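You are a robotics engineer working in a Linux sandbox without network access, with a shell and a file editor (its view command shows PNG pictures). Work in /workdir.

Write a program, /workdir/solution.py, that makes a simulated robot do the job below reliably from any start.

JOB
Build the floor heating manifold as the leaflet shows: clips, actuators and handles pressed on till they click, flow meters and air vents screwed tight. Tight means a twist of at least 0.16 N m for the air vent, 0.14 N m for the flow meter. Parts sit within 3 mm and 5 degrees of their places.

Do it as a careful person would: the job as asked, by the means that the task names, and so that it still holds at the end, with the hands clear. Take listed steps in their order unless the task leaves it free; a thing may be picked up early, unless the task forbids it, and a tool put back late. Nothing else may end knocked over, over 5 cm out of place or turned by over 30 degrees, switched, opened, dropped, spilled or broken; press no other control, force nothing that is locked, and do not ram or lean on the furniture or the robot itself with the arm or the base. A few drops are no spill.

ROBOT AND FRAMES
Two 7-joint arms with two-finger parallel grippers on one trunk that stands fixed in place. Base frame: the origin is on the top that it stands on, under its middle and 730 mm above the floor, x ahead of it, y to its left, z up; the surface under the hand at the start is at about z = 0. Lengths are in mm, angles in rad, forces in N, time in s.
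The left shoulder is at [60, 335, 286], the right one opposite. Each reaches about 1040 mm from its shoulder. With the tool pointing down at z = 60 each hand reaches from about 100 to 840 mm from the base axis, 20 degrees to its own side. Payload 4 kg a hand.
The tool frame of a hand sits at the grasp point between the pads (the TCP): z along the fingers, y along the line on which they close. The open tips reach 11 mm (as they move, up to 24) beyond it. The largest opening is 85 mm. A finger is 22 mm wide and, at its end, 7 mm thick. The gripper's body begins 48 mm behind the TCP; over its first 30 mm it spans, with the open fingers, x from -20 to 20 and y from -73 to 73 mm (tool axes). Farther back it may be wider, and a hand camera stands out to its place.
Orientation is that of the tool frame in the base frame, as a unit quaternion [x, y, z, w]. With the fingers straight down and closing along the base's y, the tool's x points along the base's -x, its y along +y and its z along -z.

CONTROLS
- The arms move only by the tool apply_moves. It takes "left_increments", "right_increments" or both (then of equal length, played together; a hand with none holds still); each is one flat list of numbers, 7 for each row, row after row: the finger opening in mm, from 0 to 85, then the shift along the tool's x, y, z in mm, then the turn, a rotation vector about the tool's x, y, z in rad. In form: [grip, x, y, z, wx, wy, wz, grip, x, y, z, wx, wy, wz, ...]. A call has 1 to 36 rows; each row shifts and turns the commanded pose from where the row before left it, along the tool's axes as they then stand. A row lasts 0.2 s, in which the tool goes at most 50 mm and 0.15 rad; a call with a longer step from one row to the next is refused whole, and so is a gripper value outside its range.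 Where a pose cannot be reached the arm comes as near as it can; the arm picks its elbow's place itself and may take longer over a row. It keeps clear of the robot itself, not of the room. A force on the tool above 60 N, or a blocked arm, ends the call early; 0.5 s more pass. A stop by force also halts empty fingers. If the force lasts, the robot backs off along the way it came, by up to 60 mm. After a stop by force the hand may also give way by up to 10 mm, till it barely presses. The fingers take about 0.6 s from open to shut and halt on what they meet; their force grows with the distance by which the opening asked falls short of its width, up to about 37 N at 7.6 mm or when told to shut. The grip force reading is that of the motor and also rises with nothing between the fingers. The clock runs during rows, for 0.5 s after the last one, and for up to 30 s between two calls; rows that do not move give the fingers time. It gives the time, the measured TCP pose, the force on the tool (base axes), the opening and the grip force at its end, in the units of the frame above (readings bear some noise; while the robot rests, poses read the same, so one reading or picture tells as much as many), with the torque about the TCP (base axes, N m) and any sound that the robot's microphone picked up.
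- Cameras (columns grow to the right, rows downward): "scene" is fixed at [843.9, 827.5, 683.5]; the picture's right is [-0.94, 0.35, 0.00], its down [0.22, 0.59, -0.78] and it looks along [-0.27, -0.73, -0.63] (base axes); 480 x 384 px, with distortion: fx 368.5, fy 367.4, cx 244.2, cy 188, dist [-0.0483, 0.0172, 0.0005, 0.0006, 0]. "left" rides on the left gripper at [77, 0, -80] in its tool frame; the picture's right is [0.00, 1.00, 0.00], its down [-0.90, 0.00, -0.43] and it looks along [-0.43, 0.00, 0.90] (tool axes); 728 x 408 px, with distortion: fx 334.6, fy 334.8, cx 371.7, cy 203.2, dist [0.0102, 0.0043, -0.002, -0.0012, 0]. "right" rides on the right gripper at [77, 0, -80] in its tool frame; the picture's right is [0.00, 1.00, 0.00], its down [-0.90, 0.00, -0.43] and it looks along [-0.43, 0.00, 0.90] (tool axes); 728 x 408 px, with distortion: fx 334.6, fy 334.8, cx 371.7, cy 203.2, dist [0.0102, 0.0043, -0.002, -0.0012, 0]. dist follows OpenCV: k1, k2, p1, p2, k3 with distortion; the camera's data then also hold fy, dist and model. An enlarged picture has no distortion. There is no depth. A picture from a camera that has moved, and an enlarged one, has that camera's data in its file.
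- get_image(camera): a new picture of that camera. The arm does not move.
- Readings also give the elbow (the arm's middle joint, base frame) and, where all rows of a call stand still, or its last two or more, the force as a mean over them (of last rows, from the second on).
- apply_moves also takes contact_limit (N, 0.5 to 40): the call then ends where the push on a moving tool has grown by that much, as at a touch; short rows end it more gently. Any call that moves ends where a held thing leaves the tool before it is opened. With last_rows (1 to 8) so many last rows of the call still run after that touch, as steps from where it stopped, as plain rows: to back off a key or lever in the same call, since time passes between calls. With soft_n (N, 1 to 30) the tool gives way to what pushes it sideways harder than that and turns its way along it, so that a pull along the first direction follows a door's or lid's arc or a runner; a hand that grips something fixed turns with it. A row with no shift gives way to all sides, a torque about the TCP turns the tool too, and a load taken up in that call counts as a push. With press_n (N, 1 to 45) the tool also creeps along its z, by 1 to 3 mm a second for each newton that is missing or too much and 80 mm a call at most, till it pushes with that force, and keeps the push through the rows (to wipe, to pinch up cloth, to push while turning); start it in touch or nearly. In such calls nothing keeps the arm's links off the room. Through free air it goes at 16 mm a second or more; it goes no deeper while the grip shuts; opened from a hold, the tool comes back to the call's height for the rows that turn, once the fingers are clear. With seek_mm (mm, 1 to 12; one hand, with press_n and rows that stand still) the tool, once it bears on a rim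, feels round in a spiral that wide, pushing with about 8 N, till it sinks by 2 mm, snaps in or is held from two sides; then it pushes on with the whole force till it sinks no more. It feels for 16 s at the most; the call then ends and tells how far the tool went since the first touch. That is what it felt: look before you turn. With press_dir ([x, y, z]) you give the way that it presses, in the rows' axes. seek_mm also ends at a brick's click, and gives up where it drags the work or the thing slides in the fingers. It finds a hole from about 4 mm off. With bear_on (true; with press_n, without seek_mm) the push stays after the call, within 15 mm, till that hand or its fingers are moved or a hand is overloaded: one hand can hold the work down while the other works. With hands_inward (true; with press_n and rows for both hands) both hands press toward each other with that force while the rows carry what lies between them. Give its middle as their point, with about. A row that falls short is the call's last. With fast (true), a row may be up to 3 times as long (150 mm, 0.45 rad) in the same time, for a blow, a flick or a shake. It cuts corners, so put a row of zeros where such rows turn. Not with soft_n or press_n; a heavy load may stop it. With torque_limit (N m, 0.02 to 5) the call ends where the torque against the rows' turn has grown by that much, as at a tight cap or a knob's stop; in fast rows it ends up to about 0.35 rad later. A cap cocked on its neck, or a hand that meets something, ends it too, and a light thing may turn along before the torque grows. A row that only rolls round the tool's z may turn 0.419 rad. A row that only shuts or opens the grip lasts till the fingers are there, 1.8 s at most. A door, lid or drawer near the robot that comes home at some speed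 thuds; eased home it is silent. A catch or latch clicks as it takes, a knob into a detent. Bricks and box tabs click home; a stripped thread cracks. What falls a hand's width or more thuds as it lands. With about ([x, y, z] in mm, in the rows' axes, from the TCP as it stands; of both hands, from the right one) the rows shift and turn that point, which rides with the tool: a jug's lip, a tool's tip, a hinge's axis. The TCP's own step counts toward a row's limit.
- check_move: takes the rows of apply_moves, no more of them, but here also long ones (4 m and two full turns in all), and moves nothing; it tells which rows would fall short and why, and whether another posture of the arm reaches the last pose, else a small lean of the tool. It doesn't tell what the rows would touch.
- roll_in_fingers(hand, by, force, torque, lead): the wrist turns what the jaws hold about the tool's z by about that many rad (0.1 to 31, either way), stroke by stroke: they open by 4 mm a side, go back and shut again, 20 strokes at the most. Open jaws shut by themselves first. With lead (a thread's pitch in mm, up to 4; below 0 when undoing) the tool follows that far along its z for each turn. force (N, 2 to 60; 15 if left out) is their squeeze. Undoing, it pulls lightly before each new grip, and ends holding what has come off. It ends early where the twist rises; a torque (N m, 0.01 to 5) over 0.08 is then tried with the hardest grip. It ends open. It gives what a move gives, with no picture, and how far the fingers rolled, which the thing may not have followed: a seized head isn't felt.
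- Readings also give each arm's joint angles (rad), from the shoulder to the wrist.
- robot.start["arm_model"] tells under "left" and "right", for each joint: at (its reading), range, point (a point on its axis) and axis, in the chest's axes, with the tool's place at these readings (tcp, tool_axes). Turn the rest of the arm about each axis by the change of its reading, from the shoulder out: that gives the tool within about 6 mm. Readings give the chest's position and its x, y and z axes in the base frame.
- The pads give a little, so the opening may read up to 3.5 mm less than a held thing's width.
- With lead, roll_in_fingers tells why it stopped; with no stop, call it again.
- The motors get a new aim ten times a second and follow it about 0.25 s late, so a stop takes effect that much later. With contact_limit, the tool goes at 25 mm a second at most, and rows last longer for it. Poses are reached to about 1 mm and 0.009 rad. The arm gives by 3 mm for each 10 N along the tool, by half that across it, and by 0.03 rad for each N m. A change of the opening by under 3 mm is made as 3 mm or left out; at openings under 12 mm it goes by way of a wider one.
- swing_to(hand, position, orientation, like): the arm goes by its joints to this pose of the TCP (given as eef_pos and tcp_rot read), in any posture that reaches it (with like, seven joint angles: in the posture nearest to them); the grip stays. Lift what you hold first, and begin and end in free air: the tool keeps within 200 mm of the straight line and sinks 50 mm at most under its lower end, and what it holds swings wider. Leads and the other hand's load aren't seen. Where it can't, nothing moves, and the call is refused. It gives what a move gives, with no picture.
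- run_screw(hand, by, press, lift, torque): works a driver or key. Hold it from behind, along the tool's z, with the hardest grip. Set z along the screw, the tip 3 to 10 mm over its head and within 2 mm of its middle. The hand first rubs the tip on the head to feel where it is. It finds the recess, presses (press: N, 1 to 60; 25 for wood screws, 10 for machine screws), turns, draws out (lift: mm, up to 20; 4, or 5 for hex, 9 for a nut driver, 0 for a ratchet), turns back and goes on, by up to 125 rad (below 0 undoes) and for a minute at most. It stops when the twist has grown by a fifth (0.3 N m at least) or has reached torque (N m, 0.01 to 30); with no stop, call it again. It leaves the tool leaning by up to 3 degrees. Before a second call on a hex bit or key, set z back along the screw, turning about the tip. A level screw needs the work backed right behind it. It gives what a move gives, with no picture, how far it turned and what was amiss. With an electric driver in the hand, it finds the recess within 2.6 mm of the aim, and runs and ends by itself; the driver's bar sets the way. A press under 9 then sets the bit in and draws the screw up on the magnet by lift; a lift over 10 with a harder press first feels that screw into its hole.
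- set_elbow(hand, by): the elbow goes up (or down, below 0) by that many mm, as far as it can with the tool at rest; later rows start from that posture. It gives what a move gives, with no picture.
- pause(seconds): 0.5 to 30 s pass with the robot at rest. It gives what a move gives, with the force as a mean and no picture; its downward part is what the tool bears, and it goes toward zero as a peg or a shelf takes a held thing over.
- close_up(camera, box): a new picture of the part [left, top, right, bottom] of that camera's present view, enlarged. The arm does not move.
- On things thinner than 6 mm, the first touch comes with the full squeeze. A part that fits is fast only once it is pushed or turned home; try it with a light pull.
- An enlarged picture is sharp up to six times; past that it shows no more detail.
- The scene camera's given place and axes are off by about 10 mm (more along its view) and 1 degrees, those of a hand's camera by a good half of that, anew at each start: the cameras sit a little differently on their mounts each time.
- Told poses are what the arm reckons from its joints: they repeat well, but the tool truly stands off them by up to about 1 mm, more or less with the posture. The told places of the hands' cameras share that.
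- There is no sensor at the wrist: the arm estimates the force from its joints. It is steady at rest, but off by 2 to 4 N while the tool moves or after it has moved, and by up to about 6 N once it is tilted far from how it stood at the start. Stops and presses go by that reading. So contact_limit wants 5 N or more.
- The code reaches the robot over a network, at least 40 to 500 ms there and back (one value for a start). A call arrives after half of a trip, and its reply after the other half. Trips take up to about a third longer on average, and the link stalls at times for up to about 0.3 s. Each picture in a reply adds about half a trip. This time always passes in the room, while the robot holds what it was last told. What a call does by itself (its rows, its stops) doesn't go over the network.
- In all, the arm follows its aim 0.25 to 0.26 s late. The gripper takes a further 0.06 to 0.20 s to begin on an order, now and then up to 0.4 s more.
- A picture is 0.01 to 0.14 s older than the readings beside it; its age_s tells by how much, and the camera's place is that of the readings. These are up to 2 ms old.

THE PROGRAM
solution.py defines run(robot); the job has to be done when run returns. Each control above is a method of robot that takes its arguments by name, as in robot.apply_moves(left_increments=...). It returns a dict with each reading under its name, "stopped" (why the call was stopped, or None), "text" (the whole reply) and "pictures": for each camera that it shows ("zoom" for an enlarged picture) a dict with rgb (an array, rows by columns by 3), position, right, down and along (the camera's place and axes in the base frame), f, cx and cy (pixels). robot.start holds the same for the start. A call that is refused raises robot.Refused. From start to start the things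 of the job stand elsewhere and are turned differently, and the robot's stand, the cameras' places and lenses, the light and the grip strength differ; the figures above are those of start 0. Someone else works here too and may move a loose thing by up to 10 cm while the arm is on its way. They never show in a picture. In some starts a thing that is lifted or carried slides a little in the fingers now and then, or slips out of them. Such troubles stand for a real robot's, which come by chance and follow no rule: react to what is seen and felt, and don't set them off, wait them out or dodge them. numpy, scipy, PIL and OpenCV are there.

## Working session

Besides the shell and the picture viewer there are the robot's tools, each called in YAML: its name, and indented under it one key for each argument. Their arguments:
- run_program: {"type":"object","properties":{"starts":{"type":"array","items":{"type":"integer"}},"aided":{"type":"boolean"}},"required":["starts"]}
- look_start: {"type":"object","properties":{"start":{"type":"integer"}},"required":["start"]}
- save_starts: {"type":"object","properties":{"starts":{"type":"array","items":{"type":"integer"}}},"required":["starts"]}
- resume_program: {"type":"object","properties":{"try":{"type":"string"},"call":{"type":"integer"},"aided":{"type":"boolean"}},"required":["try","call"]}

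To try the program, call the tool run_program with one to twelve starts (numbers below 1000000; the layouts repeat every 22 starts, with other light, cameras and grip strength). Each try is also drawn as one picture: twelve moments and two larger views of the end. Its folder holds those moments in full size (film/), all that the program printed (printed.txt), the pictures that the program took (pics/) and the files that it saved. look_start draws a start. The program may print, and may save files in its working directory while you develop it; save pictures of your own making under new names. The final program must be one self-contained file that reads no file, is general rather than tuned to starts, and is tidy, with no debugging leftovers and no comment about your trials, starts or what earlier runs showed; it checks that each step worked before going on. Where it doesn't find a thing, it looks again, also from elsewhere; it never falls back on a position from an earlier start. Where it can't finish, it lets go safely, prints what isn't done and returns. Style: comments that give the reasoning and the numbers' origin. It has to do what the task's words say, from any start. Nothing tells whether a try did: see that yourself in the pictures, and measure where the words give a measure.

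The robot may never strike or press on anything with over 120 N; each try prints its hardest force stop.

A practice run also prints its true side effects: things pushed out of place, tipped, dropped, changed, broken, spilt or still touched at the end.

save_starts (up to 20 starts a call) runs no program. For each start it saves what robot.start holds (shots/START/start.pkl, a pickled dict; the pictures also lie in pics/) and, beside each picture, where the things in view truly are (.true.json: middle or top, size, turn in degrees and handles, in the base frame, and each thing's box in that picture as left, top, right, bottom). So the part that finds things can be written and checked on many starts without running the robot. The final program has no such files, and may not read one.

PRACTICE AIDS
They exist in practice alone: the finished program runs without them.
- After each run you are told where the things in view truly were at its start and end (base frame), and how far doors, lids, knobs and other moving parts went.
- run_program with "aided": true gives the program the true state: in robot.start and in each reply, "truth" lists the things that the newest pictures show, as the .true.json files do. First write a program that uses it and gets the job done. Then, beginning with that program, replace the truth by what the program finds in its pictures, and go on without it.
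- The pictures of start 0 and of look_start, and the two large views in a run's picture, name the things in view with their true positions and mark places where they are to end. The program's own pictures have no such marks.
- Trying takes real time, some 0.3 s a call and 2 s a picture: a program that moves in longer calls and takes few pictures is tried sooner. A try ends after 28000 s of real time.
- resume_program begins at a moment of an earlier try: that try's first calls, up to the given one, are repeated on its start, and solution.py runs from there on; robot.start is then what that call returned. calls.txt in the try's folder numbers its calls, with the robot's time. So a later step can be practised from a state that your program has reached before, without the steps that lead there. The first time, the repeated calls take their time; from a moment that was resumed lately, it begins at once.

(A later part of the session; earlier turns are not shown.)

```bash
cd /workdir && ls dev && wc -l dev/[0-9]*.py
```

```text
00_head.py
10_geom.py
20_parts.py
30_vision.py
35_find.py
40_room.py
45_arm.py
50_plan.py
60_job.py
90_dev.py
ba.py
ba2.py
base0.py
c1.py
c2.py
cal.pkl
cal0.pkl
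col.pkl
d1.py
d2.py
d3.py
d4.py
dimfit.py
e1.py
e2.py
e3.py
e4.py
e5.py
ed.py
found0.pkl
found1.pkl
found2.pkl
found3.pkl
found4.pkl
found5.pkl
found6.pkl
found7.pkl
found8.pkl
found9.pkl
orth.py
st1.py
t0.py
t1.py
t10.py
t11.py
t12.py
t13.py
t14.py
t15.py
t16.py
t17.py
t18.py
t19.py
t2.py
t20.py
t21.py
t22.py
t23.py
t24.py
t25.py
t26.py
t27.py
t28.py
t29.py
t3.py
t30.py
t31.py
t32.py
t33.py
t34.py
t35.py
t36.py
t37.py
t4.py
t5.py
t6.py
t6b.py
t7.py
t8.py
t9.py
v0.py
views0.pkl
x0.py
x1.py
    10 dev/00_head.py
   144 dev/10_geom.py
   176 dev/20_parts.py
   368 dev/30_vision.py
   241 dev/35_find.py
    80 dev/40_room.py
   314 dev/45_arm.py
   261 dev/50_plan.py
   585 dev/60_job.py
   124 dev/90_dev.py
  2303 total
```

```bash
cd /workdir && cat dev/00_head.py dev/10_geom.py dev/20_parts.py
```

```text
import contextlib
import copy
import dataclasses
import functools
import itertools

import cv2
import numpy as np
from scipy.spatial import ConvexHull, cKDTree
from scipy.spatial.transform import Rotation
# ---------------------------------------------------------------------------------------------
# Frames and solids.  Lengths are in mm, poses are 4 x 4 matrices.
# ---------------------------------------------------------------------------------------------

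X, Y, Z = np.eye(3)


def unit(v):
    v = np.asarray(v, float)
    return v / np.linalg.norm(v, axis=-1, keepdims=True)


def wrap(angle):
    return (angle + np.pi) % (2 * np.pi) - np.pi


def pose(p=(0, 0, 0), R=np.eye(3)):
    T = np.eye(4)
    T[:3, :3], T[:3, 3] = R, p
    return T


def shift(x=0.0, y=0.0, z=0.0):
    return pose((x, y, z))


def raised(T, height):
    return shift(z=height) @ T


def turn(axis, angle=1.0):
    return pose(R=cv2.Rodrigues(np.asarray(axis, float) * angle)[0])


def nudge(x):
    """The pose of a shift x[:3] and a rotation vector x[3:]."""
    return pose(x[:3], turn(x[3:6])[:3, :3])


def inv(T):
    return pose(-T[:3, :3].T @ T[:3, 3], T[:3, :3].T)


def apply(T, points):
    return np.asarray(points, float) @ T[:3, :3].T + T[:3, 3]


def rotvec(T):
    return Rotation.from_matrix(T[:3, :3]).as_rotvec()


def yaw_of(T):
    return np.arctan2(T[1, 0], T[0, 0])


def angle_between(a, b):
    return np.arccos(np.clip(unit(a) @ unit(b), -1, 1))


def tip_onto(a, b):
    """The shortest turn that takes direction a to direction b."""
    axis = np.cross(a, b)
    if np.linalg.norm(axis) < 1e-9:
        axis = np.cross(a, [0.3, 0.5, 0.8])
    return turn(unit(axis), angle_between(a, b))


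def polyline(corners):
    """Evenly spaced points along straight lines through some corners, at most 5 mm apart."""
    marks = np.cumsum([0, *np.linalg.norm(np.diff(corners, axis=0), axis=1) + 1e-6])
    along = np.linspace(0, marks[-1], int(marks[-1] / 5) + 2)
    return np.column_stack([np.interp(along, marks, coordinate) for coordinate in np.transpose(corners)])


def straight(A, B):
    """Poses along the line from one to another that is turned the same way."""
    return [pose(point, A[:3, :3]) for point in polyline([A[:3, 3], B[:3, 3]])]


def box(xs, ys, zs, edge=0.0):
    """Corner points of a box whose edges are rounded with the radius edge."""
    lo, hi = np.sort([xs, ys, zs], axis=1).T
    signs = np.array(list(itertools.product((-1, 1), repeat=3)))
    corners = (lo + hi) / 2 + signs * ((hi - lo) / 2 - edge)
    if not edge:
        return corners
    octant = unit([v for v in itertools.product((0, 1), repeat=3) if any(v)])
    return (corners[:, None] + edge * signs[:, None] * octant).reshape(-1, 3)


def lathe(profile, at=(0, 0), sides=24, phase=0.0):
    """Corner points of a solid turned about an upright axis; profile is a list of (radius, z)."""
    a = phase + np.arange(sides) * 2 * np.pi / sides
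    return np.array([(at[0] + r * np.cos(t), at[1] + r * np.sin(t), z) for r, z in profile for t in a])


def hexagon(across_flats, zs, at=(0, 0), phase=np.pi / 6):
    return lathe([(across_flats / np.sqrt(3), z) for z in zs], at, 6, phase)


class Shape:
    """A union of convex solids, each given as (colour, corner points).

    A solid of colour None hides things and takes up room, but its outline isn't looked for.
    """

    def __init__(self, solids):
        self.solids = solids
        self.colours = [colour for colour, _ in solids]
        self.corners = np.vstack([points for _, points in solids])
        self.first_corner = np.cumsum([0] + [len(points) for _, points in solids])
        faces = [np.unique(ConvexHull(points).equations.round(5), axis=0) for _, points in solids]
        self.faces = np.vstack(faces).astype(np.float32)
        self.first_face = np.cumsum([0] + [len(f) for f in faces])[:-1]
        self.middle = (self.corners.min(0) + self.corners.max(0)) / 2
        self.radius = np.linalg.norm(self.corners - self.middle, axis=1).max()

    def cast(self, origin, rays):
        """For each ray, the multiple of it at which it meets the shape (inf: never) and the solid."""
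        slope = rays.astype(np.float32) @ self.faces[:, :3].T
        slope[slope == 0] = 1e-9
        t = -(self.faces @ np.append(origin, 1).astype(np.float32)) / slope
        enter = np.maximum.reduceat(np.where(slope < 0, t, -np.inf), self.first_face, axis=1)
        leave = np.minimum.reduceat(np.where(slope > 0, t, np.inf), self.first_face, axis=1)
        enter[(enter > leave) | (enter < 0)] = np.inf
        return enter.min(1), np.where(np.isfinite(enter.min(1)), enter.argmin(1), -1)

    def gap(self, points):
        """Distance from points to the shape: below 0 inside, and a little short near corners."""
        d = points.astype(np.float32) @ self.faces[:, :3].T + self.faces[:, 3]
        return np.maximum.reduceat(d, self.first_face, axis=1).min(1)

    def skin(self):
        """Points all over the surface: about 2 mm apart on a small part, more on a large one."""
        found, step = [], max(2.0, self.radius / 45)
        for _, corners in self.solids:
            for triangle in corners[ConvexHull(corners).simplices]:
                lengths = np.linalg.norm(triangle - np.roll(triangle, 1, axis=0), axis=1)
                a, b, c = np.roll(triangle, -(lengths.argmin() + 1), axis=0)
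                s, t = np.meshgrid(*(np.linspace(0, 1, int(length / step) + 2) for length in (lengths.max(), lengths.min())))
                found.append(a + s.reshape(-1, 1) * (b - a + t.reshape(-1, 1) * (c - b)))
        found = np.vstack([self.corners] + found)
        return found[np.unique((found / step).round(), axis=0, return_index=True)[1]]
# ---------------------------------------------------------------------------------------------
# The kit.  Sizes were measured in enlarged pictures, to about 0.2 mm.  Each part's frame has its
# origin in the middle of its underside and z up, as it sits in the finished manifold.  The kit's
# frame lies on the table under the plate's middle: x toward the air vents, y toward the flow bar.
# ---------------------------------------------------------------------------------------------

MAT_TOP, PLATE_TOP = 15.0, 19.0
MAT = (-445, 395), (-228, 96)
MANIFOLD = (-225, 170), (-75, 75)
LANE = -125  # y of a way along the manifold's front, clear of the plate
BAR_Y = {'red': 48.0, 'blue': -48.0}  # the plate's stripes and saddles
BAR_ON_RESTS, BAR_IN_SADDLES = 66.0, 77.0  # height of a bar's top face
TUBE = shift(z=-15)  # the middle of a bar's tube, which is 30 mm square
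SADDLE_X, PORTS_X, VENT_X, POCKET_X, SPINDLE_X = 110.0, (75, 25, -25, -75), 145.0, -143.0, -193.1


class Kind:
    """A sort of part: its shape, the turns that leave it looking the same, and how to hold it.

    A pinch is (line on which the pads close, width, two corners of the patch midway between them).
    hold is the grip from above that fits it: (height of the TCP, width along its y, opening for it).
    Of the directions that can point up while it is at rest, the ready ones allow that grip, and the sides don't.
    """

    def __init__(self, name, colour, solids, fold=1, pinches=(), hold=None, sides=(), ready=(Z,)):
        self.name, self.colour, self.shape, self.fold = name, colour, Shape(solids), fold
        self.hold, self.sides, self.ready = hold, np.array(sides), np.array(ready)
        self.pinches = [(line, width, np.array(list(itertools.product(*(np.arange(a, b + 0.1, 2) for a, b in zip(*patch))))))
                        for line, width, *patch in pinches]


ROUND = 0  # the fold of a part that looks the same at any turn about its z


def round_pinches(width, low, high):
    return [(turn(Z, a)[:3, 0], width, (0, 0, low), (0, 0, high)) for a in np.radians(np.arange(0, 180, 15))]


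def end_pinch(length):
    return [(Z, length, (-3, -3, length / 2), (3, 3, length / 2))]


def round_sides(slope):
    return [(turn(Z, a) @ turn(Y, slope))[:3, 0] for a in np.radians(np.arange(0, 360, 15))]


def make_plate():
    solids = [('grey', box((-150, 150), (-82, 82), (-4, 0))), ('brass', box((-147.3, -123.3), (-12, 12), (0, 0.1)))]
    for colour, y in BAR_Y.items():
        solids.append((colour, box((-80, 80), (y - 6, y + 6), (0, 0.1))))
        for x in (-SADDLE_X, SADDLE_X):
            solids.append(('dark', box((x - 9, x + 9), (y - 19.6, y + 19.6), (0, 28), 0.6)))
            solids += [('dark', box((x - 9, x + 9), (y + s * 15.7, y + s * 19.6), (27, 46), 0.6)) for s in (-1, 1)]
    return Kind('plate', 'grey', solids)


def make_bar(name, colour):
    """A bar's origin is in the middle of its top face; the outlets hang under the ports."""
    def along_x(points):
        return points[:, [2, 0, 1]]

    solids = [('grey', box(xs, (-15, 15), (-30, 0), 3)) for xs in ((-160, -50), (-60, 60), (50, 160))]
    solids += [(colour, box((x - 8, x + 8), (-10, 10), (0, 0.1))) for x in (-50, 0, 50)]
    for x in PORTS_X:
        solids += [('brass', hexagon(22.7, (0, 4), (x, 0))), (None, lathe([(13, -48), (13, -30)], (x, 0), 8))]
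        solids.append((None, lathe([(5.9, 4), (5.9, 12)], (x, 0), 12)) if colour == 'red' else
                      ('blue', lathe([(10.55, 4), (10.55, 10.8), (9, 13.8)], (x, 0))))
    solids += [('brass', hexagon(20, (0, 4), (VENT_X, 0))), (None, lathe([(4.85, 4), (4.85, 14.5)], (VENT_X, 0), 12)),
               ('brass', hexagon(14.7, (0, 20), (POCKET_X, 0))), ('dark', hexagon(6.4, (20, 20.1), (POCKET_X, 0))),
               ('brass', box((SPINDLE_X - 3.9, SPINDLE_X + 3.9), (-3.9, 3.9), (6, 15))),
               ('brass', lathe([(7.5, -5), (7.5, 6)], (SPINDLE_X, 0), 16)),
               (None, along_x(lathe([(14.5, -217), (14.5, -160)], (0, -15), 12)))]
    return Kind(name, colour, solids)


def make_handle(colour):
    wings = [(colour, box((s * 8, s * 26), (-3.9, 3.9), (4, 24), 3)) for s in (-1, 1)]
    return Kind(colour + ' handle', colour, [(colour, box((-8.5, 8.5), (-8.5, 8.5), (0, 16), 1))] + wings, 2,
                [(X, 52, (0, -1, 7), (0, 1, 21)), (Y, 17, (-7, 0, 1), (7, 0, 15)), (Z, 16, (-7, -7, 8), (7, 7, 8)),
                 (Y, 7.8, (-23, 0, 7), (-15, 0, 21)), (Y, 7.8, (15, 0, 7), (23, 0, 21)),
                 (Z, 20, (-23, -1, 14), (-15, 1, 14)), (Z, 20, (15, -1, 14), (23, 1, 14))],
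                (28, 17, 35), (Y, -Y))


def make_thermometer(colour):
    """A thermometer stands only in a hole.  Elsewhere it rests aslant, on its rim and the tip of its stem."""
    return Kind(colour + ' thermometer', colour,
                [(colour, lathe([(19, 20), (19, 30.8), (17.8, 32)], sides=32)),
                 ('white', lathe([(16, 31), (16, 32.1)], sides=32)), ('grey', lathe([(3, 0), (3, 20)], sides=8))],
                ROUND, round_pinches(38, 20, 30) + round_pinches(6, 1, 19), (43, 38, 54),
                round_sides(0), round_sides(-np.arctan2(19 - 3, 20)))


PLATE = make_plate()
BARS = {'red': make_bar('flow bar', 'red'), 'blue': make_bar('return bar', 'blue')}
HANDLES = {colour: make_handle(colour) for colour in BAR_Y}
THERMOMETERS = {colour: make_thermometer(colour) for colour in BAR_Y}
CLIP = Kind('clip', 'dark',
            [('dark', box((-9, 9), (-24, 24), (22.3, 28), 0.7))]
            + [('dark', box((-9, 9), (s * 20.5, s * 24), (0, 22.8), 0.7)) for s in (-1, 1)], 2,
            [(Y, 48, (-8, 0, 1), (8, 0, 27)), (Z, 5.7, (-8, -14, 25.2), (8, 14, 25.2))]
            + [(X, 18, (0, y - 10, 23), (0, y + 10, 27)) for y in (-13, 0, 13)]
            + [(X, 18, (0, y - 1, 7), (0, y + 1, 27)) for y in (-22.2, 22.2)]
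            + [(Y, 3.5, (-8, y, 1), (8, y, 15)) for y in (-22.2, 22.2)],
            (28, 48, 64), (X, -X))
METER = Kind('flow meter', 'red',
             [('red', lathe([(12.5, 0), (12.5, 19)])), ('glass', lathe([(8, 19), (8, 55), (7, 56)]))],
             ROUND, round_pinches(25, 1, 18) + round_pinches(16, 24, 54) + end_pinch(56), (47, 16, 34), round_sides(0.12))
VENT = Kind('air vent', 'brass',
            [('brass', lathe([(12.4, 11), (15, 13.4), (15, 36.8), (14, 38.3), (5, 42.7)])),
             ('brass', hexagon(22, (0, 11.5))), ('grey', lathe([(4.8, 42), (4.8, 49), (3.8, 50)], sides=12))],
            ROUND, round_pinches(30, 14, 36) + end_pinch(50), (42, 30, 46), round_sides(0))
ACTUATOR = Kind('actuator', 'white',
                [('white', lathe([(18, 11.2), (19, 12.7), (19, 42.5), (15, 46.5), (9, 47)], sides=32)),
                 ('grey', lathe([(17, 0), (17, 11.2)], sides=32)), ('blue', lathe([(8.8, 46.5), (8.8, 50)]))],
                ROUND, round_pinches(38, 13, 42) + end_pinch(50), (42, 38, 54), round_sides(0))
LOOSE = {CLIP: 4, METER: 4, VENT: 2, ACTUATOR: 4, **dict.fromkeys([*HANDLES.values(), *THERMOMETERS.values()], 1)}

# What stands about the kit: the plate's wooden stops, the bars' rests and the thermometers' rack.
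WOODWORK = Kind('woodwork', None,
                [(None, box((s * 152, s * 164), (-30, 30), (15, 23))) for s in (-1, 1)]
                + [(None, box((x - 15, x + 15), (s * 84, s * 92), (15, 23))) for x in (-127, 0, 127) for s in (-1, 1)]
                + [(None, box((x - 10, x + 10), (y - 24, y + 24), (15, 48))) for x in (-100, 100) for y in (-128.5, -194.5)]
                + [(None, box((215, 345), (-200, -177), (15, 40)))])
# An A3 sheet that leans back by 30 degrees on its foot; the origin is under the middle of its lower edge.
LEAFLET = Kind('leaflet', None, [(None, np.array([(x, y, z) for x in (-210, 210) for y, z in ((0, 0), (0, 6), (152, 264), (152, 0))], float))])
SHEET, SHEET_SLOPE = ((-210, 0, 0), (210, 305, 0)), np.pi / 3  # its face's corners in its own plane
# In the base frame: the robot's mast with its foot and bracket, and its arms' pedestals; each with the 5 mm that it keeps off them.
MAST = np.array([35, 0])
TRUNK = Kind('trunk', None, [(None, box((-110, 80), (-33, 33), (50, 110)))] + [(None, lathe([(radius, 0), (radius, top)], at, 12))
             for radius, top, at in ((55, 55, (0, 0)), (40, 600, (10, 0)), (51, 330, (60, 335)), (51, 330, (60, -335)))])


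class Thing:
    """A part at a pose in the base frame."""

    def __init__(self, kind, T):
        self.kind, self.T, self.quality = kind, T, 0.0
        self.checked = False  # whether its pose is known well enough to take it

    @property
    def middle(self):
        return apply(self.T, self.kind.shape.middle)

    @property
    def tilt(self):
        return angle_between(self.T[:3, 2], Z)


# The gripper, as boxes (lowest corner, highest corner) in the tool's frame.  The fingers swing on
# links of 57.15 mm, so that their tips come forward as they close.

def tip_of(opening):
    return np.sqrt(57.15 ** 2 - (37.6 - (85 - opening) / 2) ** 2) - 32


def finger_boxes(opening):
    h, tip = opening / 2, tip_of(opening)
    steps = [(11, h, h + 7, 0), (8, h, h + 13, 7), (11, h, h + 20, 22), (14, h, h + 32, 34)]
    one = [((-x, y0, tip - 45), (x, y1, tip - back)) for x, y0, y1, back in steps]
    one.append(((-20, h, -48), (20, max(h + 32, 64), tip - 39)))
    one = np.array(one, float)
    return np.vstack([one, np.sort(one * [1, -1, 1], axis=1)])


HAND_BOXES = np.array([((-20, -73, -80), (20, 73, -48)),  # knuckles
                       ((-40, -45, -130), (40, 45, -76)),  # motor
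                       ((-59, -25, -122), (-37, 25, -78)),  # cable box
                       ((38, -22, -130), (101, 22, -76)),  # camera and its bracket
                       ((-46, -46, -160), (86, 46, -128)),  # flange
                       ((-47, -47, -350), (47, 47, -160))], float)  # wrist


def box_corners(boxes):
    ends = np.array(list(itertools.product((0, 1), repeat=3)))
    return boxes[:, ends, np.arange(3)]
```

```bash
cd /workdir && cat dev/30_vision.py
```

```text
# ---------------------------------------------------------------------------------------------
# Seeing.  A part is found in two stages: poses are tried at random till its surface falls on
# pixels of its colours in every view, then its outline is fitted to the edges in those views.
# ---------------------------------------------------------------------------------------------

class Camera:
    """A hand's camera: where it sits on the tool, and how it renders the mat's brown."""

    TOLD = pose((77, 0, -80), np.array([[0, 1, 0], [-0.9033, 0, -0.429], [-0.429, 0, 0.9033]]).T)

    def __init__(self):
        self.mount = self.TOLD.copy()
        self.mat = np.array([0.22, -0.2, 4.2])


def ramp(x, zero, one):
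    return np.clip((x - zero) / (one - zero), 0, 1)


def sample(image, pixels):
    flat = pixels.reshape(-1, 1, 2).astype(np.float32)
    parts = [cv2.remap(image, flat[i:i + 32000], None, cv2.INTER_LINEAR, borderMode=cv2.BORDER_REPLICATE)
             for i in range(0, len(flat), 32000)]
    return np.concatenate(parts).reshape(pixels.shape[:-1] + image.shape[2:])


COLOURS = ('red', 'blue', 'brass', 'grey', 'dark', 'white', 'glass')


def distance_to(mask):
    return cv2.distanceTransform(1 - mask.astype(np.uint8), cv2.DIST_L2, 3).clip(0, 1000)


class View:
    """One picture of a hand's camera, rid of its distortion."""

    known = ()  # things that are known to be in it

    def __init__(self, picture, camera, tcp, opening, distance=None):
        # The camera's axes are told more finely than the tool's, so they give the tool's turn too.
        axes = np.array([picture['right'], picture['down'], picture['along']]).T
        self.tool = pose(tcp, Rotation.from_matrix(axes @ Camera.TOLD[:3, :3].T).as_matrix())
        self.camera, self.opening = camera, opening
        self.f, self.centre = picture['f'], np.array([picture['cx'], picture['cy']])
        self.rgba = cv2.cvtColor(picture['rgb'], cv2.COLOR_RGB2RGBA)
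        if 'dist' in picture:
            lenses = [np.array([[self.f, 0, picture['cx']], [0, fy, picture['cy']], [0, 0, 1]]) for fy in (picture['fy'], self.f)]
            self.rgba = cv2.undistort(self.rgba, lenses[0], np.array(picture['dist']), None, lenses[1])
        self.scale = self.f / (distance or max(self.pose[2, 3] - 30, 80))  # pixels for a mm on what it shows, at most

    def forget(self):
        """Drops what was worked out from the picture, to free memory or after a new calibration."""
        for name in ('log', 'open', 'backdrop', 'colours', 'misses', 'edges'):
            vars(self).pop(name, None)

    @property
    def pose(self):
        return self.tool @ self.camera.mount

    def pixels(self, in_camera):
        return self.centre + self.f * in_camera[..., :2] / np.maximum(in_camera[..., 2:], 1)

    def project(self, points):
        return self.pixels(apply(inv(self.pose), points))

    def sees(self, points):
        pixels = self.project(points)
        return (sample(self.open, pixels) > 0) & (sample(self.backdrop[0], pixels) < points[..., 2] + 6)

    def among(self, things):
        """The same picture, with some things known: they hide what is below them, and account for their colours."""
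        self.forget()
        view = copy.copy(self)
        view.known = things
        return view

    def paint(self, image, in_tool, value):
        q = apply(inv(self.camera.mount), in_tool)
        if q[:, 2].min() > 10:
            cv2.fillConvexPoly(image, cv2.convexHull(self.pixels(q).astype(np.int32)), value)

    def open(self):
        """1 where the picture shows the room: not at its border, nor behind the fingers."""
        shown = self.rgba[..., 3] // 255
        for corners in box_corners(finger_boxes(self.opening)):
            self.paint(shown, corners, 0)
        return cv2.erode(shown, np.ones((7, 7)), borderValue=0)

    def backdrop(self):
        """For each pixel that shows a known solid, the height of that solid's top, and its colour as a bit."""
        tops, bits = np.full(self.open.shape, -1000, np.int16), np.zeros(self.open.shape, np.uint8)
        solids = [(apply(thing.T, corners), colour or 'grey') for thing in self.known for colour, corners in thing.kind.shape.solids]
        for corners, colour in sorted(solids, key=lambda solid: solid[0][:, 2].max()):
            for image, value in ((tops, int(corners[:, 2].max())), (bits, 1 << COLOURS.index(colour))):
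                self.paint(image, apply(inv(self.tool), corners), value)
        return cv2.dilate(tops, np.ones((5, 5))), bits

    def log(self):
        return np.log(cv2.GaussianBlur(self.rgba[..., :3].astype(np.float32), (0, 0), 0.8) + 15)

    def tints(self):
        """Redness, blueness and brightness as logarithms, in which shade changes only the last."""
        r, g, b = cv2.split(np.log(np.exp(self.log) - 11))
        return np.dstack([r - g, b - g, (r + g + b) / 3])

    def colours(self):
        """How much each pixel looks like each of COLOURS, from 0 to 255, judged against the mat."""
        a, b, y = cv2.split(self.tints() - self.camera.mat.astype(np.float32))
        # Grey things are cooler than the mat and the wood; shade is a little warmer than light.
        grey = ramp(b - a - 0.22 * np.minimum(y, 0), 0.11, 0.24) * ramp(b - a, 0.85, 0.65) * ramp(a, 0.2, 0.08)
        brass = ramp(b, -0.2, -0.38) * ramp(a - 0.3 * y + 0.2 * b, 0.45, 0.25)
        brass = cv2.morphologyEx(brass, cv2.MORPH_CLOSE, np.ones((2 * int(4 * self.scale) + 1,) * 2))  # over the glints
        dark = ramp(y, 0.2, -0.1)
        if self.known:  # grey metal in shade is as dark as a clip, but shade is wider
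            dip = cv2.morphologyEx(y, cv2.MORPH_BLACKHAT, np.ones((2 * int(12 * self.scale) + 1,) * 2))
            dark = np.where(self.backdrop[1] > 0, ramp(dip, 0.15, 0.5), dark)
        likeness = (ramp(a + 0.3 * b, 0.12, 0.35), ramp(b - a, 0.55, 0.8), brass, grey, grey * dark,
                    grey * ramp(y, 0.1, 0.4), grey * ramp(y, -0.25, 0.05))
        return np.array([(255 * image).astype(np.uint8) for image in likeness])

    def misses(self):
        """For each colour, by how many pixels each pixel misses the rim of a patch of it.

        A miss to the inside counts less, since patches run together.  It is -1 where the picture can't tell:
        behind the fingers, on known things of that colour, and on expanses of it wider than any part.
        """
        maps, (tops, bits) = [], self.backdrop
        for k, colour in enumerate(self.colours):
            taken = (bits == 1 << k) | (COLOURS[k] in ('white', 'glass')) & (bits == 1 << COLOURS.index('grey')) & (tops > PLATE_TOP + 5)
            free = (self.open > 0) & (cv2.dilate(taken.astype(np.uint8), np.ones((7, 7))) == 0)
            patches = (cv2.medianBlur((colour > 127).astype(np.uint8), 3) > 0) & free
            inside = distance_to(~patches & free)
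            expanse = patches & (distance_to(patches & (inside > 34 * self.scale)) < 37 * self.scale)
            miss = np.where(patches, 0.4 * inside, distance_to(patches & ~expanse))
            maps.append(np.where(expanse | ~free, -1, miss))
        return np.array(maps, np.float16)

    def edges(self):
        """For eight directions, how surely an edge that runs that way passes within a mm or two."""
        gx, gy = (cv2.Sobel(self.log, -1, *order, scale=0.25) for order in ((1, 0), (0, 1)))
        xx, xy, yy = (gx * gx).sum(2), (gx * gy).sum(2), (gy * gy).sum(2)
        runs, strength = np.arctan2(2 * xy, xx - yy) + np.pi, (xx + yy) / (xx + yy + (0.1 / max(self.scale, 1) ** 0.5) ** 2)
        near = np.ones((2 * int(self.scale + 0.5) + 1,) * 2)
        return np.array([cv2.GaussianBlur(cv2.dilate(strength * ramp(np.cos(runs - k * np.pi / 4), 0.4, 0.9), near), (0, 0), self.scale)
                         for k in range(8)], np.float16)


def outline(shape, C, spacing):
    """Points on the visible edges between the colours of a shape whose pose in a camera's frame is C.

    Gives them in the shape's frame, spacing mm apart, with their outward normals in the picture, the
    colour within, and whether the room lies beyond.
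    """
    in_camera = apply(C, shape.corners)
    colours = np.array([COLOURS.index(c) if c else -1 for c in shape.colours] + [-1])
    drawn = (colours[:-1] >= 0) & (np.minimum.reduceat(in_camera[:, 2], shape.first_corner[:-1]) > 40)
    if not drawn.any():
        return None
    depth = in_camera[:, 2].clip(40).mean()
    corners, found = depth * in_camera[:, :2] / in_camera[:, 2:].clip(40), []
    for k in np.flatnonzero(drawn):
        first = shape.first_corner[k]
        a = first + cv2.convexHull(corners[first:shape.first_corner[k + 1]].astype(np.float32), returnPoints=False)[:, 0]
        b = np.roll(a, -1)
        sides = corners[b] - corners[a]
        lengths = np.linalg.norm(sides, axis=1)
        along = np.arange(spacing / 2, lengths.sum(), spacing)
        i = np.searchsorted(np.cumsum(lengths), along)
        left = ((np.cumsum(lengths)[i] - along) / lengths[i])[:, None]
        found.append((shape.corners[a[i]] * left + shape.corners[b[i]] * (1 - left),
                      sides[i, ::-1] * [1, -1] / lengths[i, None], np.full(len(i), k)))
    points, normals, solids = map(np.concatenate, zip(*found))
    q, back = apply(C, points), inv(C)
    within, beyond = (shape.cast(back[:3, 3], (q + d * np.pad(normals, ((0, 0), (0, 1)))) @ back[:3, :3].T)[1] for d in (-0.4, 0.9))
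    keep = (within == solids) & (colours[beyond] != colours[solids])
    return [a[keep] for a in (points, normals, colours[solids], beyond < 0)]


@functools.lru_cache(None)
def sketches(kind, sights=300):
    """A part's outline as seen from all round: sight lines, and for each points, tangents and colours."""
    z = np.linspace(-1, 1, 2 * sights + 1)[1::2]
    a = np.arange(sights) * np.pi * (3 - np.sqrt(5))
    lines, drawn = np.column_stack([np.sqrt(1 - z * z) * np.cos(a), np.sqrt(1 - z * z) * np.sin(a), z]), []
    for line in lines:
        C = shift(z=300) @ tip_onto(line, Z) @ shift(*-kind.shape.middle)
        points, normals, colours, _ = outline(kind.shape, C, min(kind.shape.radius / 12, 5))
        i = np.linspace(0, len(points) - 1, 36 if kind in LOOSE else 100).astype(int)
        drawn.append((points[i], (normals[i, ::-1] * [-1, 1]) @ C[:2, :3], colours[i]))
    points, tangents, colours = map(np.array, zip(*drawn))
    return lines.astype(np.float32), points.astype(np.float32), tangents.astype(np.float32), colours


def edge_strength(view, points, tangents):
    """For bits of line in the camera's frame: how well edges bear them out, whether they show, and where."""
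    runs = tangents[..., :2] * points[..., 2:] - points[..., :2] * tangents[..., 2:]
    way = np.round(np.arctan2(runs[..., 1], runs[..., 0]) * (8 / np.pi)).astype(int) % 8
    u, v = np.moveaxis((view.pixels(points) + 0.5).clip(0, np.array(view.open.shape[::-1]) - 1).astype(int), -1, 0)
    heights = points @ view.pose[2, :3].astype(np.float32) + view.pose[2, 3]
    return view.edges[way, v, u].astype(np.float32), (view.open[v, u] > 0) & (view.backdrop[0][v, u] < heights + 6), (v, u)


def mismatch(kind, poses, views, reach):
    """For each pose, how badly the part's outline misses its colours, and the edges; both from 0 to 1."""
    lines, points, tangents, colours = sketches(kind)
    total = np.zeros((2, len(poses)))
    for view in views:
        C = (inv(view.pose) @ poses).astype(np.float32)
        R, t = C[:, :3, :3].transpose(0, 2, 1), C[:, None, :3, 3]
        sight = ((kind.shape.middle.astype(np.float32) @ R + t[:, 0])[:, None] @ C[:, :3, :3])[:, 0]
        i = (sight @ lines.T).argmax(1)
        q = points[i] @ R + t
        strength, shown, (v, u) = edge_strength(view, q, tangents[i] @ R)
        miss = view.misses[colours[i], v, u].astype(np.float32)
        total[0] += np.where((miss < 0) | ~shown, 0.3, np.minimum(miss * q[..., 2] / view.f / reach, 1)).mean(1)
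        total[1] += np.where(shown, 1 - strength, 0.6).mean(1)
    return total / len(views)


def edge_offsets(view, pixels, normals, within, apart, spread):
    """How far along its normal each point is from the likeliest edge, and how good that edge is.

    A good edge is strong and near, and has the part's colour on its inner side and, where the part
    stands apart from the room, not on its outer side.
    """
    steps = np.arange(-int(2.5 * spread) - 3, int(2.5 * spread) + 4)
    line = pixels[:, None] + steps[:, None] * normals[:, None]
    profile = sum(sample(view.log, line + t * normals[:, None, ::-1] * [1, -1]) for t in (-1.2, 0, 1.2)) / 3
    slope = np.linalg.norm(profile[:, 2:] - profile[:, :-2], axis=2)
    before, here, after = slope[:, :-2], slope[:, 1:-1], slope[:, 2:]
    offsets = steps[2:-2] + np.clip(0.5 * (before - after) / np.minimum(before - 2 * here + after, -1e-6), -1, 1)
    own = np.zeros(line.shape[:2])
    for colour in set(within):
        own[within == colour] = sample(view.colours[colour], line[within == colour]) / 255
    worth = ((here >= before) & (here > after)) * here ** 2 / (here ** 2 + 0.06 ** 2) * (0.3 + 0.7 * own[:, :-4])
    worth *= np.exp(-0.5 * (offsets / spread) ** 2)
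    worth *= 1 - 0.5 * own[:, 4:] * apart[:, None]
    best = np.arange(len(pixels)), worth.argmax(1)
    return offsets[best], worth[best]


ANY_POSE = np.array([20, 20, 20, 0.5, 0.5, 0.5])
LEVEL = np.array([20, 20, 0.3, 0.003, 0.003, 0.5])


def fit(thing, views, spreads=(2.5, 1.8, 1.2, 0.8, 0.6, 0.5), doubt=ANY_POSE, others=(), calibrate=False):
    """Moves a thing till its outline lies on the pictures' edges; gives the share of it that does.

    Edges are looked for within each of the spreads (mm) in turn.  doubt says how far the given pose
    may be off along and about the base's axes; others may hide the thing.  With calibrate, the
    camera's mount is fitted too.  Each view may also be off by the 0.3 mm of the arm's reckoning.
    """
    shape, moved, slips = thing.kind.shape, np.zeros(12 + 2 * len(views)), np.zeros((len(views), 2))
    prior = 1 / np.concatenate([doubt, np.array([10, 10, 10, 0.02, 0.02, 0.02]) * (1 if calibrate else 1e-5),
                                np.full(slips.size, 0.3)]) ** 2
    share = 0.0
    for spread in spreads:
        rows, errors, weights, worths = [], [], [], []
        for k, view in enumerate(views):
            eye = view.pose @ shift(*slips[k])
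            C = inv(eye) @ thing.T
            scale = view.f / max(apply(C, shape.middle)[2], 20)
            edges = outline(shape, C, np.clip(shape.radius / 18, 3 / scale, 10 / scale))
            if edges is None:
                continue
            points, normals, within, apart = edges
            P, q = apply(thing.T, points), apply(C, points)
            pixels = view.pixels(q)
            shown = sample(view.open, pixels) > 0
            for other in others:
                back = inv(other.T)
                shown &= other.kind.shape.cast(apply(back, eye[:3, 3]), (P - eye[:3, 3]) @ back[:3, :3].T)[0] > 0.99
            offsets, worth = edge_offsets(view, pixels, normals, within, apart, max(0.9, spread * scale))
            across = np.column_stack([normals, -(normals * q[:, :2]).sum(1) / q[:, 2]])
            in_base = across @ eye[:3, :3].T
            row = np.zeros((len(P), len(moved)))
            row[:, :12] = np.hstack([in_base, np.cross(P - thing.middle, in_base), -across, -np.cross(q, across)])
            row[:, 12 + 2 * k:14 + 2 * k] = -across[:, :2]
            rows.append(row[shown])
            errors.append((offsets * q[:, 2] / view.f)[shown])
            weights.append((worth / max(spread, 0.9 / scale) ** 2)[shown])
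            worths.append(worth[shown])
        if sum(map(len, rows)) < 12:
            return 0.0
        A, b, w = np.vstack(rows), np.concatenate(errors), np.concatenate(weights)
        step = np.zeros(len(moved))
        for _ in range(3):
            robust = w / (1 + ((b - A @ step) / (0.3 + spread / 2)) ** 2)
            step = np.linalg.solve(A.T @ (A * robust[:, None]) + np.diag(prior), A.T @ (robust * b) - prior * moved)
        moved += step
        middle = shift(*thing.middle)
        thing.T = middle @ nudge(step) @ inv(middle) @ thing.T
        slips += step[12:].reshape(-1, 2)
        if calibrate:
            views[0].camera.mount = views[0].camera.mount @ nudge(step[6:12])
        share = np.concatenate(worths).mean()
    return share


def level_poses(points, yaws):
    poses = np.tile(np.eye(4), (len(yaws), 1, 1))
    poses[:, :3, :3], poses[:, :3, 3] = Rotation.from_rotvec(np.outer(yaws, Z)).as_matrix(), points
    return poses


def on_level(view, pixels, z):
    """Where the sight lines through those pixels meet the height z."""
    rays = np.column_stack([(pixels - view.centre) / view.f, np.ones(len(pixels))]) @ view.pose[:3, :3].T
    return view.pose[:3, 3] + rays * (z - view.pose[2, 3]) / np.minimum(rays[:, 2:], -0.05)


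def find_plate(view):
    """The plate, by its red and blue stripes, each brighter in its colour than both its flanks."""
    a, b, _ = cv2.split(view.tints())
    warmth = cv2.GaussianBlur(a - b, (0, 0), 1.0)
    lines = np.array([[(x, y + flank, 0) for x in np.linspace(-92, 92, 17)] for y in BAR_Y.values() for flank in (0, -15, 15)])

    def contrast(poses):
        pixels = view.project(lines.reshape(-1, 3) @ poses[:, :3, :3].transpose(0, 2, 1) + poses[:, None, :3, 3])
        w = sample(warmth, pixels).reshape(len(poses), 6, -1)
        shown = sample(view.open, pixels).reshape(len(poses), 6, -1)[:, ::3]
        both = np.stack([w[:, 0] - w[:, 1:3].max(1), w[:, 4:].min(1) - w[:, 3]], axis=1).clip(-0.2, 0.5) * shown
        both[..., [0, -1]] *= -1  # the stripes end at 80 mm from the middle
        return both.mean(2).min(1)

    rows, columns = np.nonzero((warmth - cv2.blur(warmth, (31, 31)) < -0.3)[::3, ::3] & (view.open[::3, ::3] > 0))
    if not len(rows):
        return None
    rng = np.random.default_rng(0)
    blue = on_level(view, 3.0 * np.column_stack([columns, rows]), PLATE_TOP)
    poses = level_poses(blue[rng.integers(len(blue), size=20000)], rng.uniform(-np.pi, np.pi, 20000)) @ shift(y=-BAR_Y['blue'])
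    for size in (6, 4, 2, 1):
        best = poses[np.argsort(-contrast(poses))[:30]]
        steps = level_poses(rng.normal(0, size, (40, 3)) * [2, 1, 0], rng.normal(0, size / 100, 40))
        poses = np.concatenate([best, (best[:, None] @ steps).reshape(-1, 4, 4)])
    scores = contrast(poses)
    return Thing(PLATE, poses[scores.argmax()]) if scores.max() > 0.2 else None


def learn_mat(views, plate):
    """Takes the mat's colour from either side of the plate; the median passes over the parts there."""
    points = apply(plate.T, [(s * x, y, MAT_TOP - PLATE_TOP) for s in (-1, 1) for x in range(180, 380, 12) for y in range(-200, 80, 12)])
    views[0].camera.mat = np.median(np.vstack([sample(v.tints(), v.project(points))[v.sees(points)] for v in views]), axis=0)
    for view in views:
        view.forget()


def calibrate(views, plates):
    """Fits a camera's mount from views of the plate with the hand turned different ways.

    plates are what each view shows by itself.  They differ by the mount's sideways error, which
    turns with the hand; once that is out, the edges give the rest.
    """
    camera = views[0].camera
    A = np.vstack([np.hstack([np.eye(2), -view.tool[:2, :2]]) for view in views])
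    x, y, forward, sideways = np.linalg.lstsq(A, np.concatenate([p.T[:2, 3] for p in plates]), rcond=None)[0]
    camera.mount = shift(forward, sideways) @ camera.mount
    plate = Thing(PLATE, pose((x, y, PLATE_TOP), plates[0].T[:3, :3]))
    learn_mat(views, plate)
    share = fit(plate, views, (5, 4, 3, 3, 2, 2, 1.5, 1, 0.8, 0.6, 0.5), LEVEL, calibrate=True)
    learn_mat(views, plate)
    return plate, share
```

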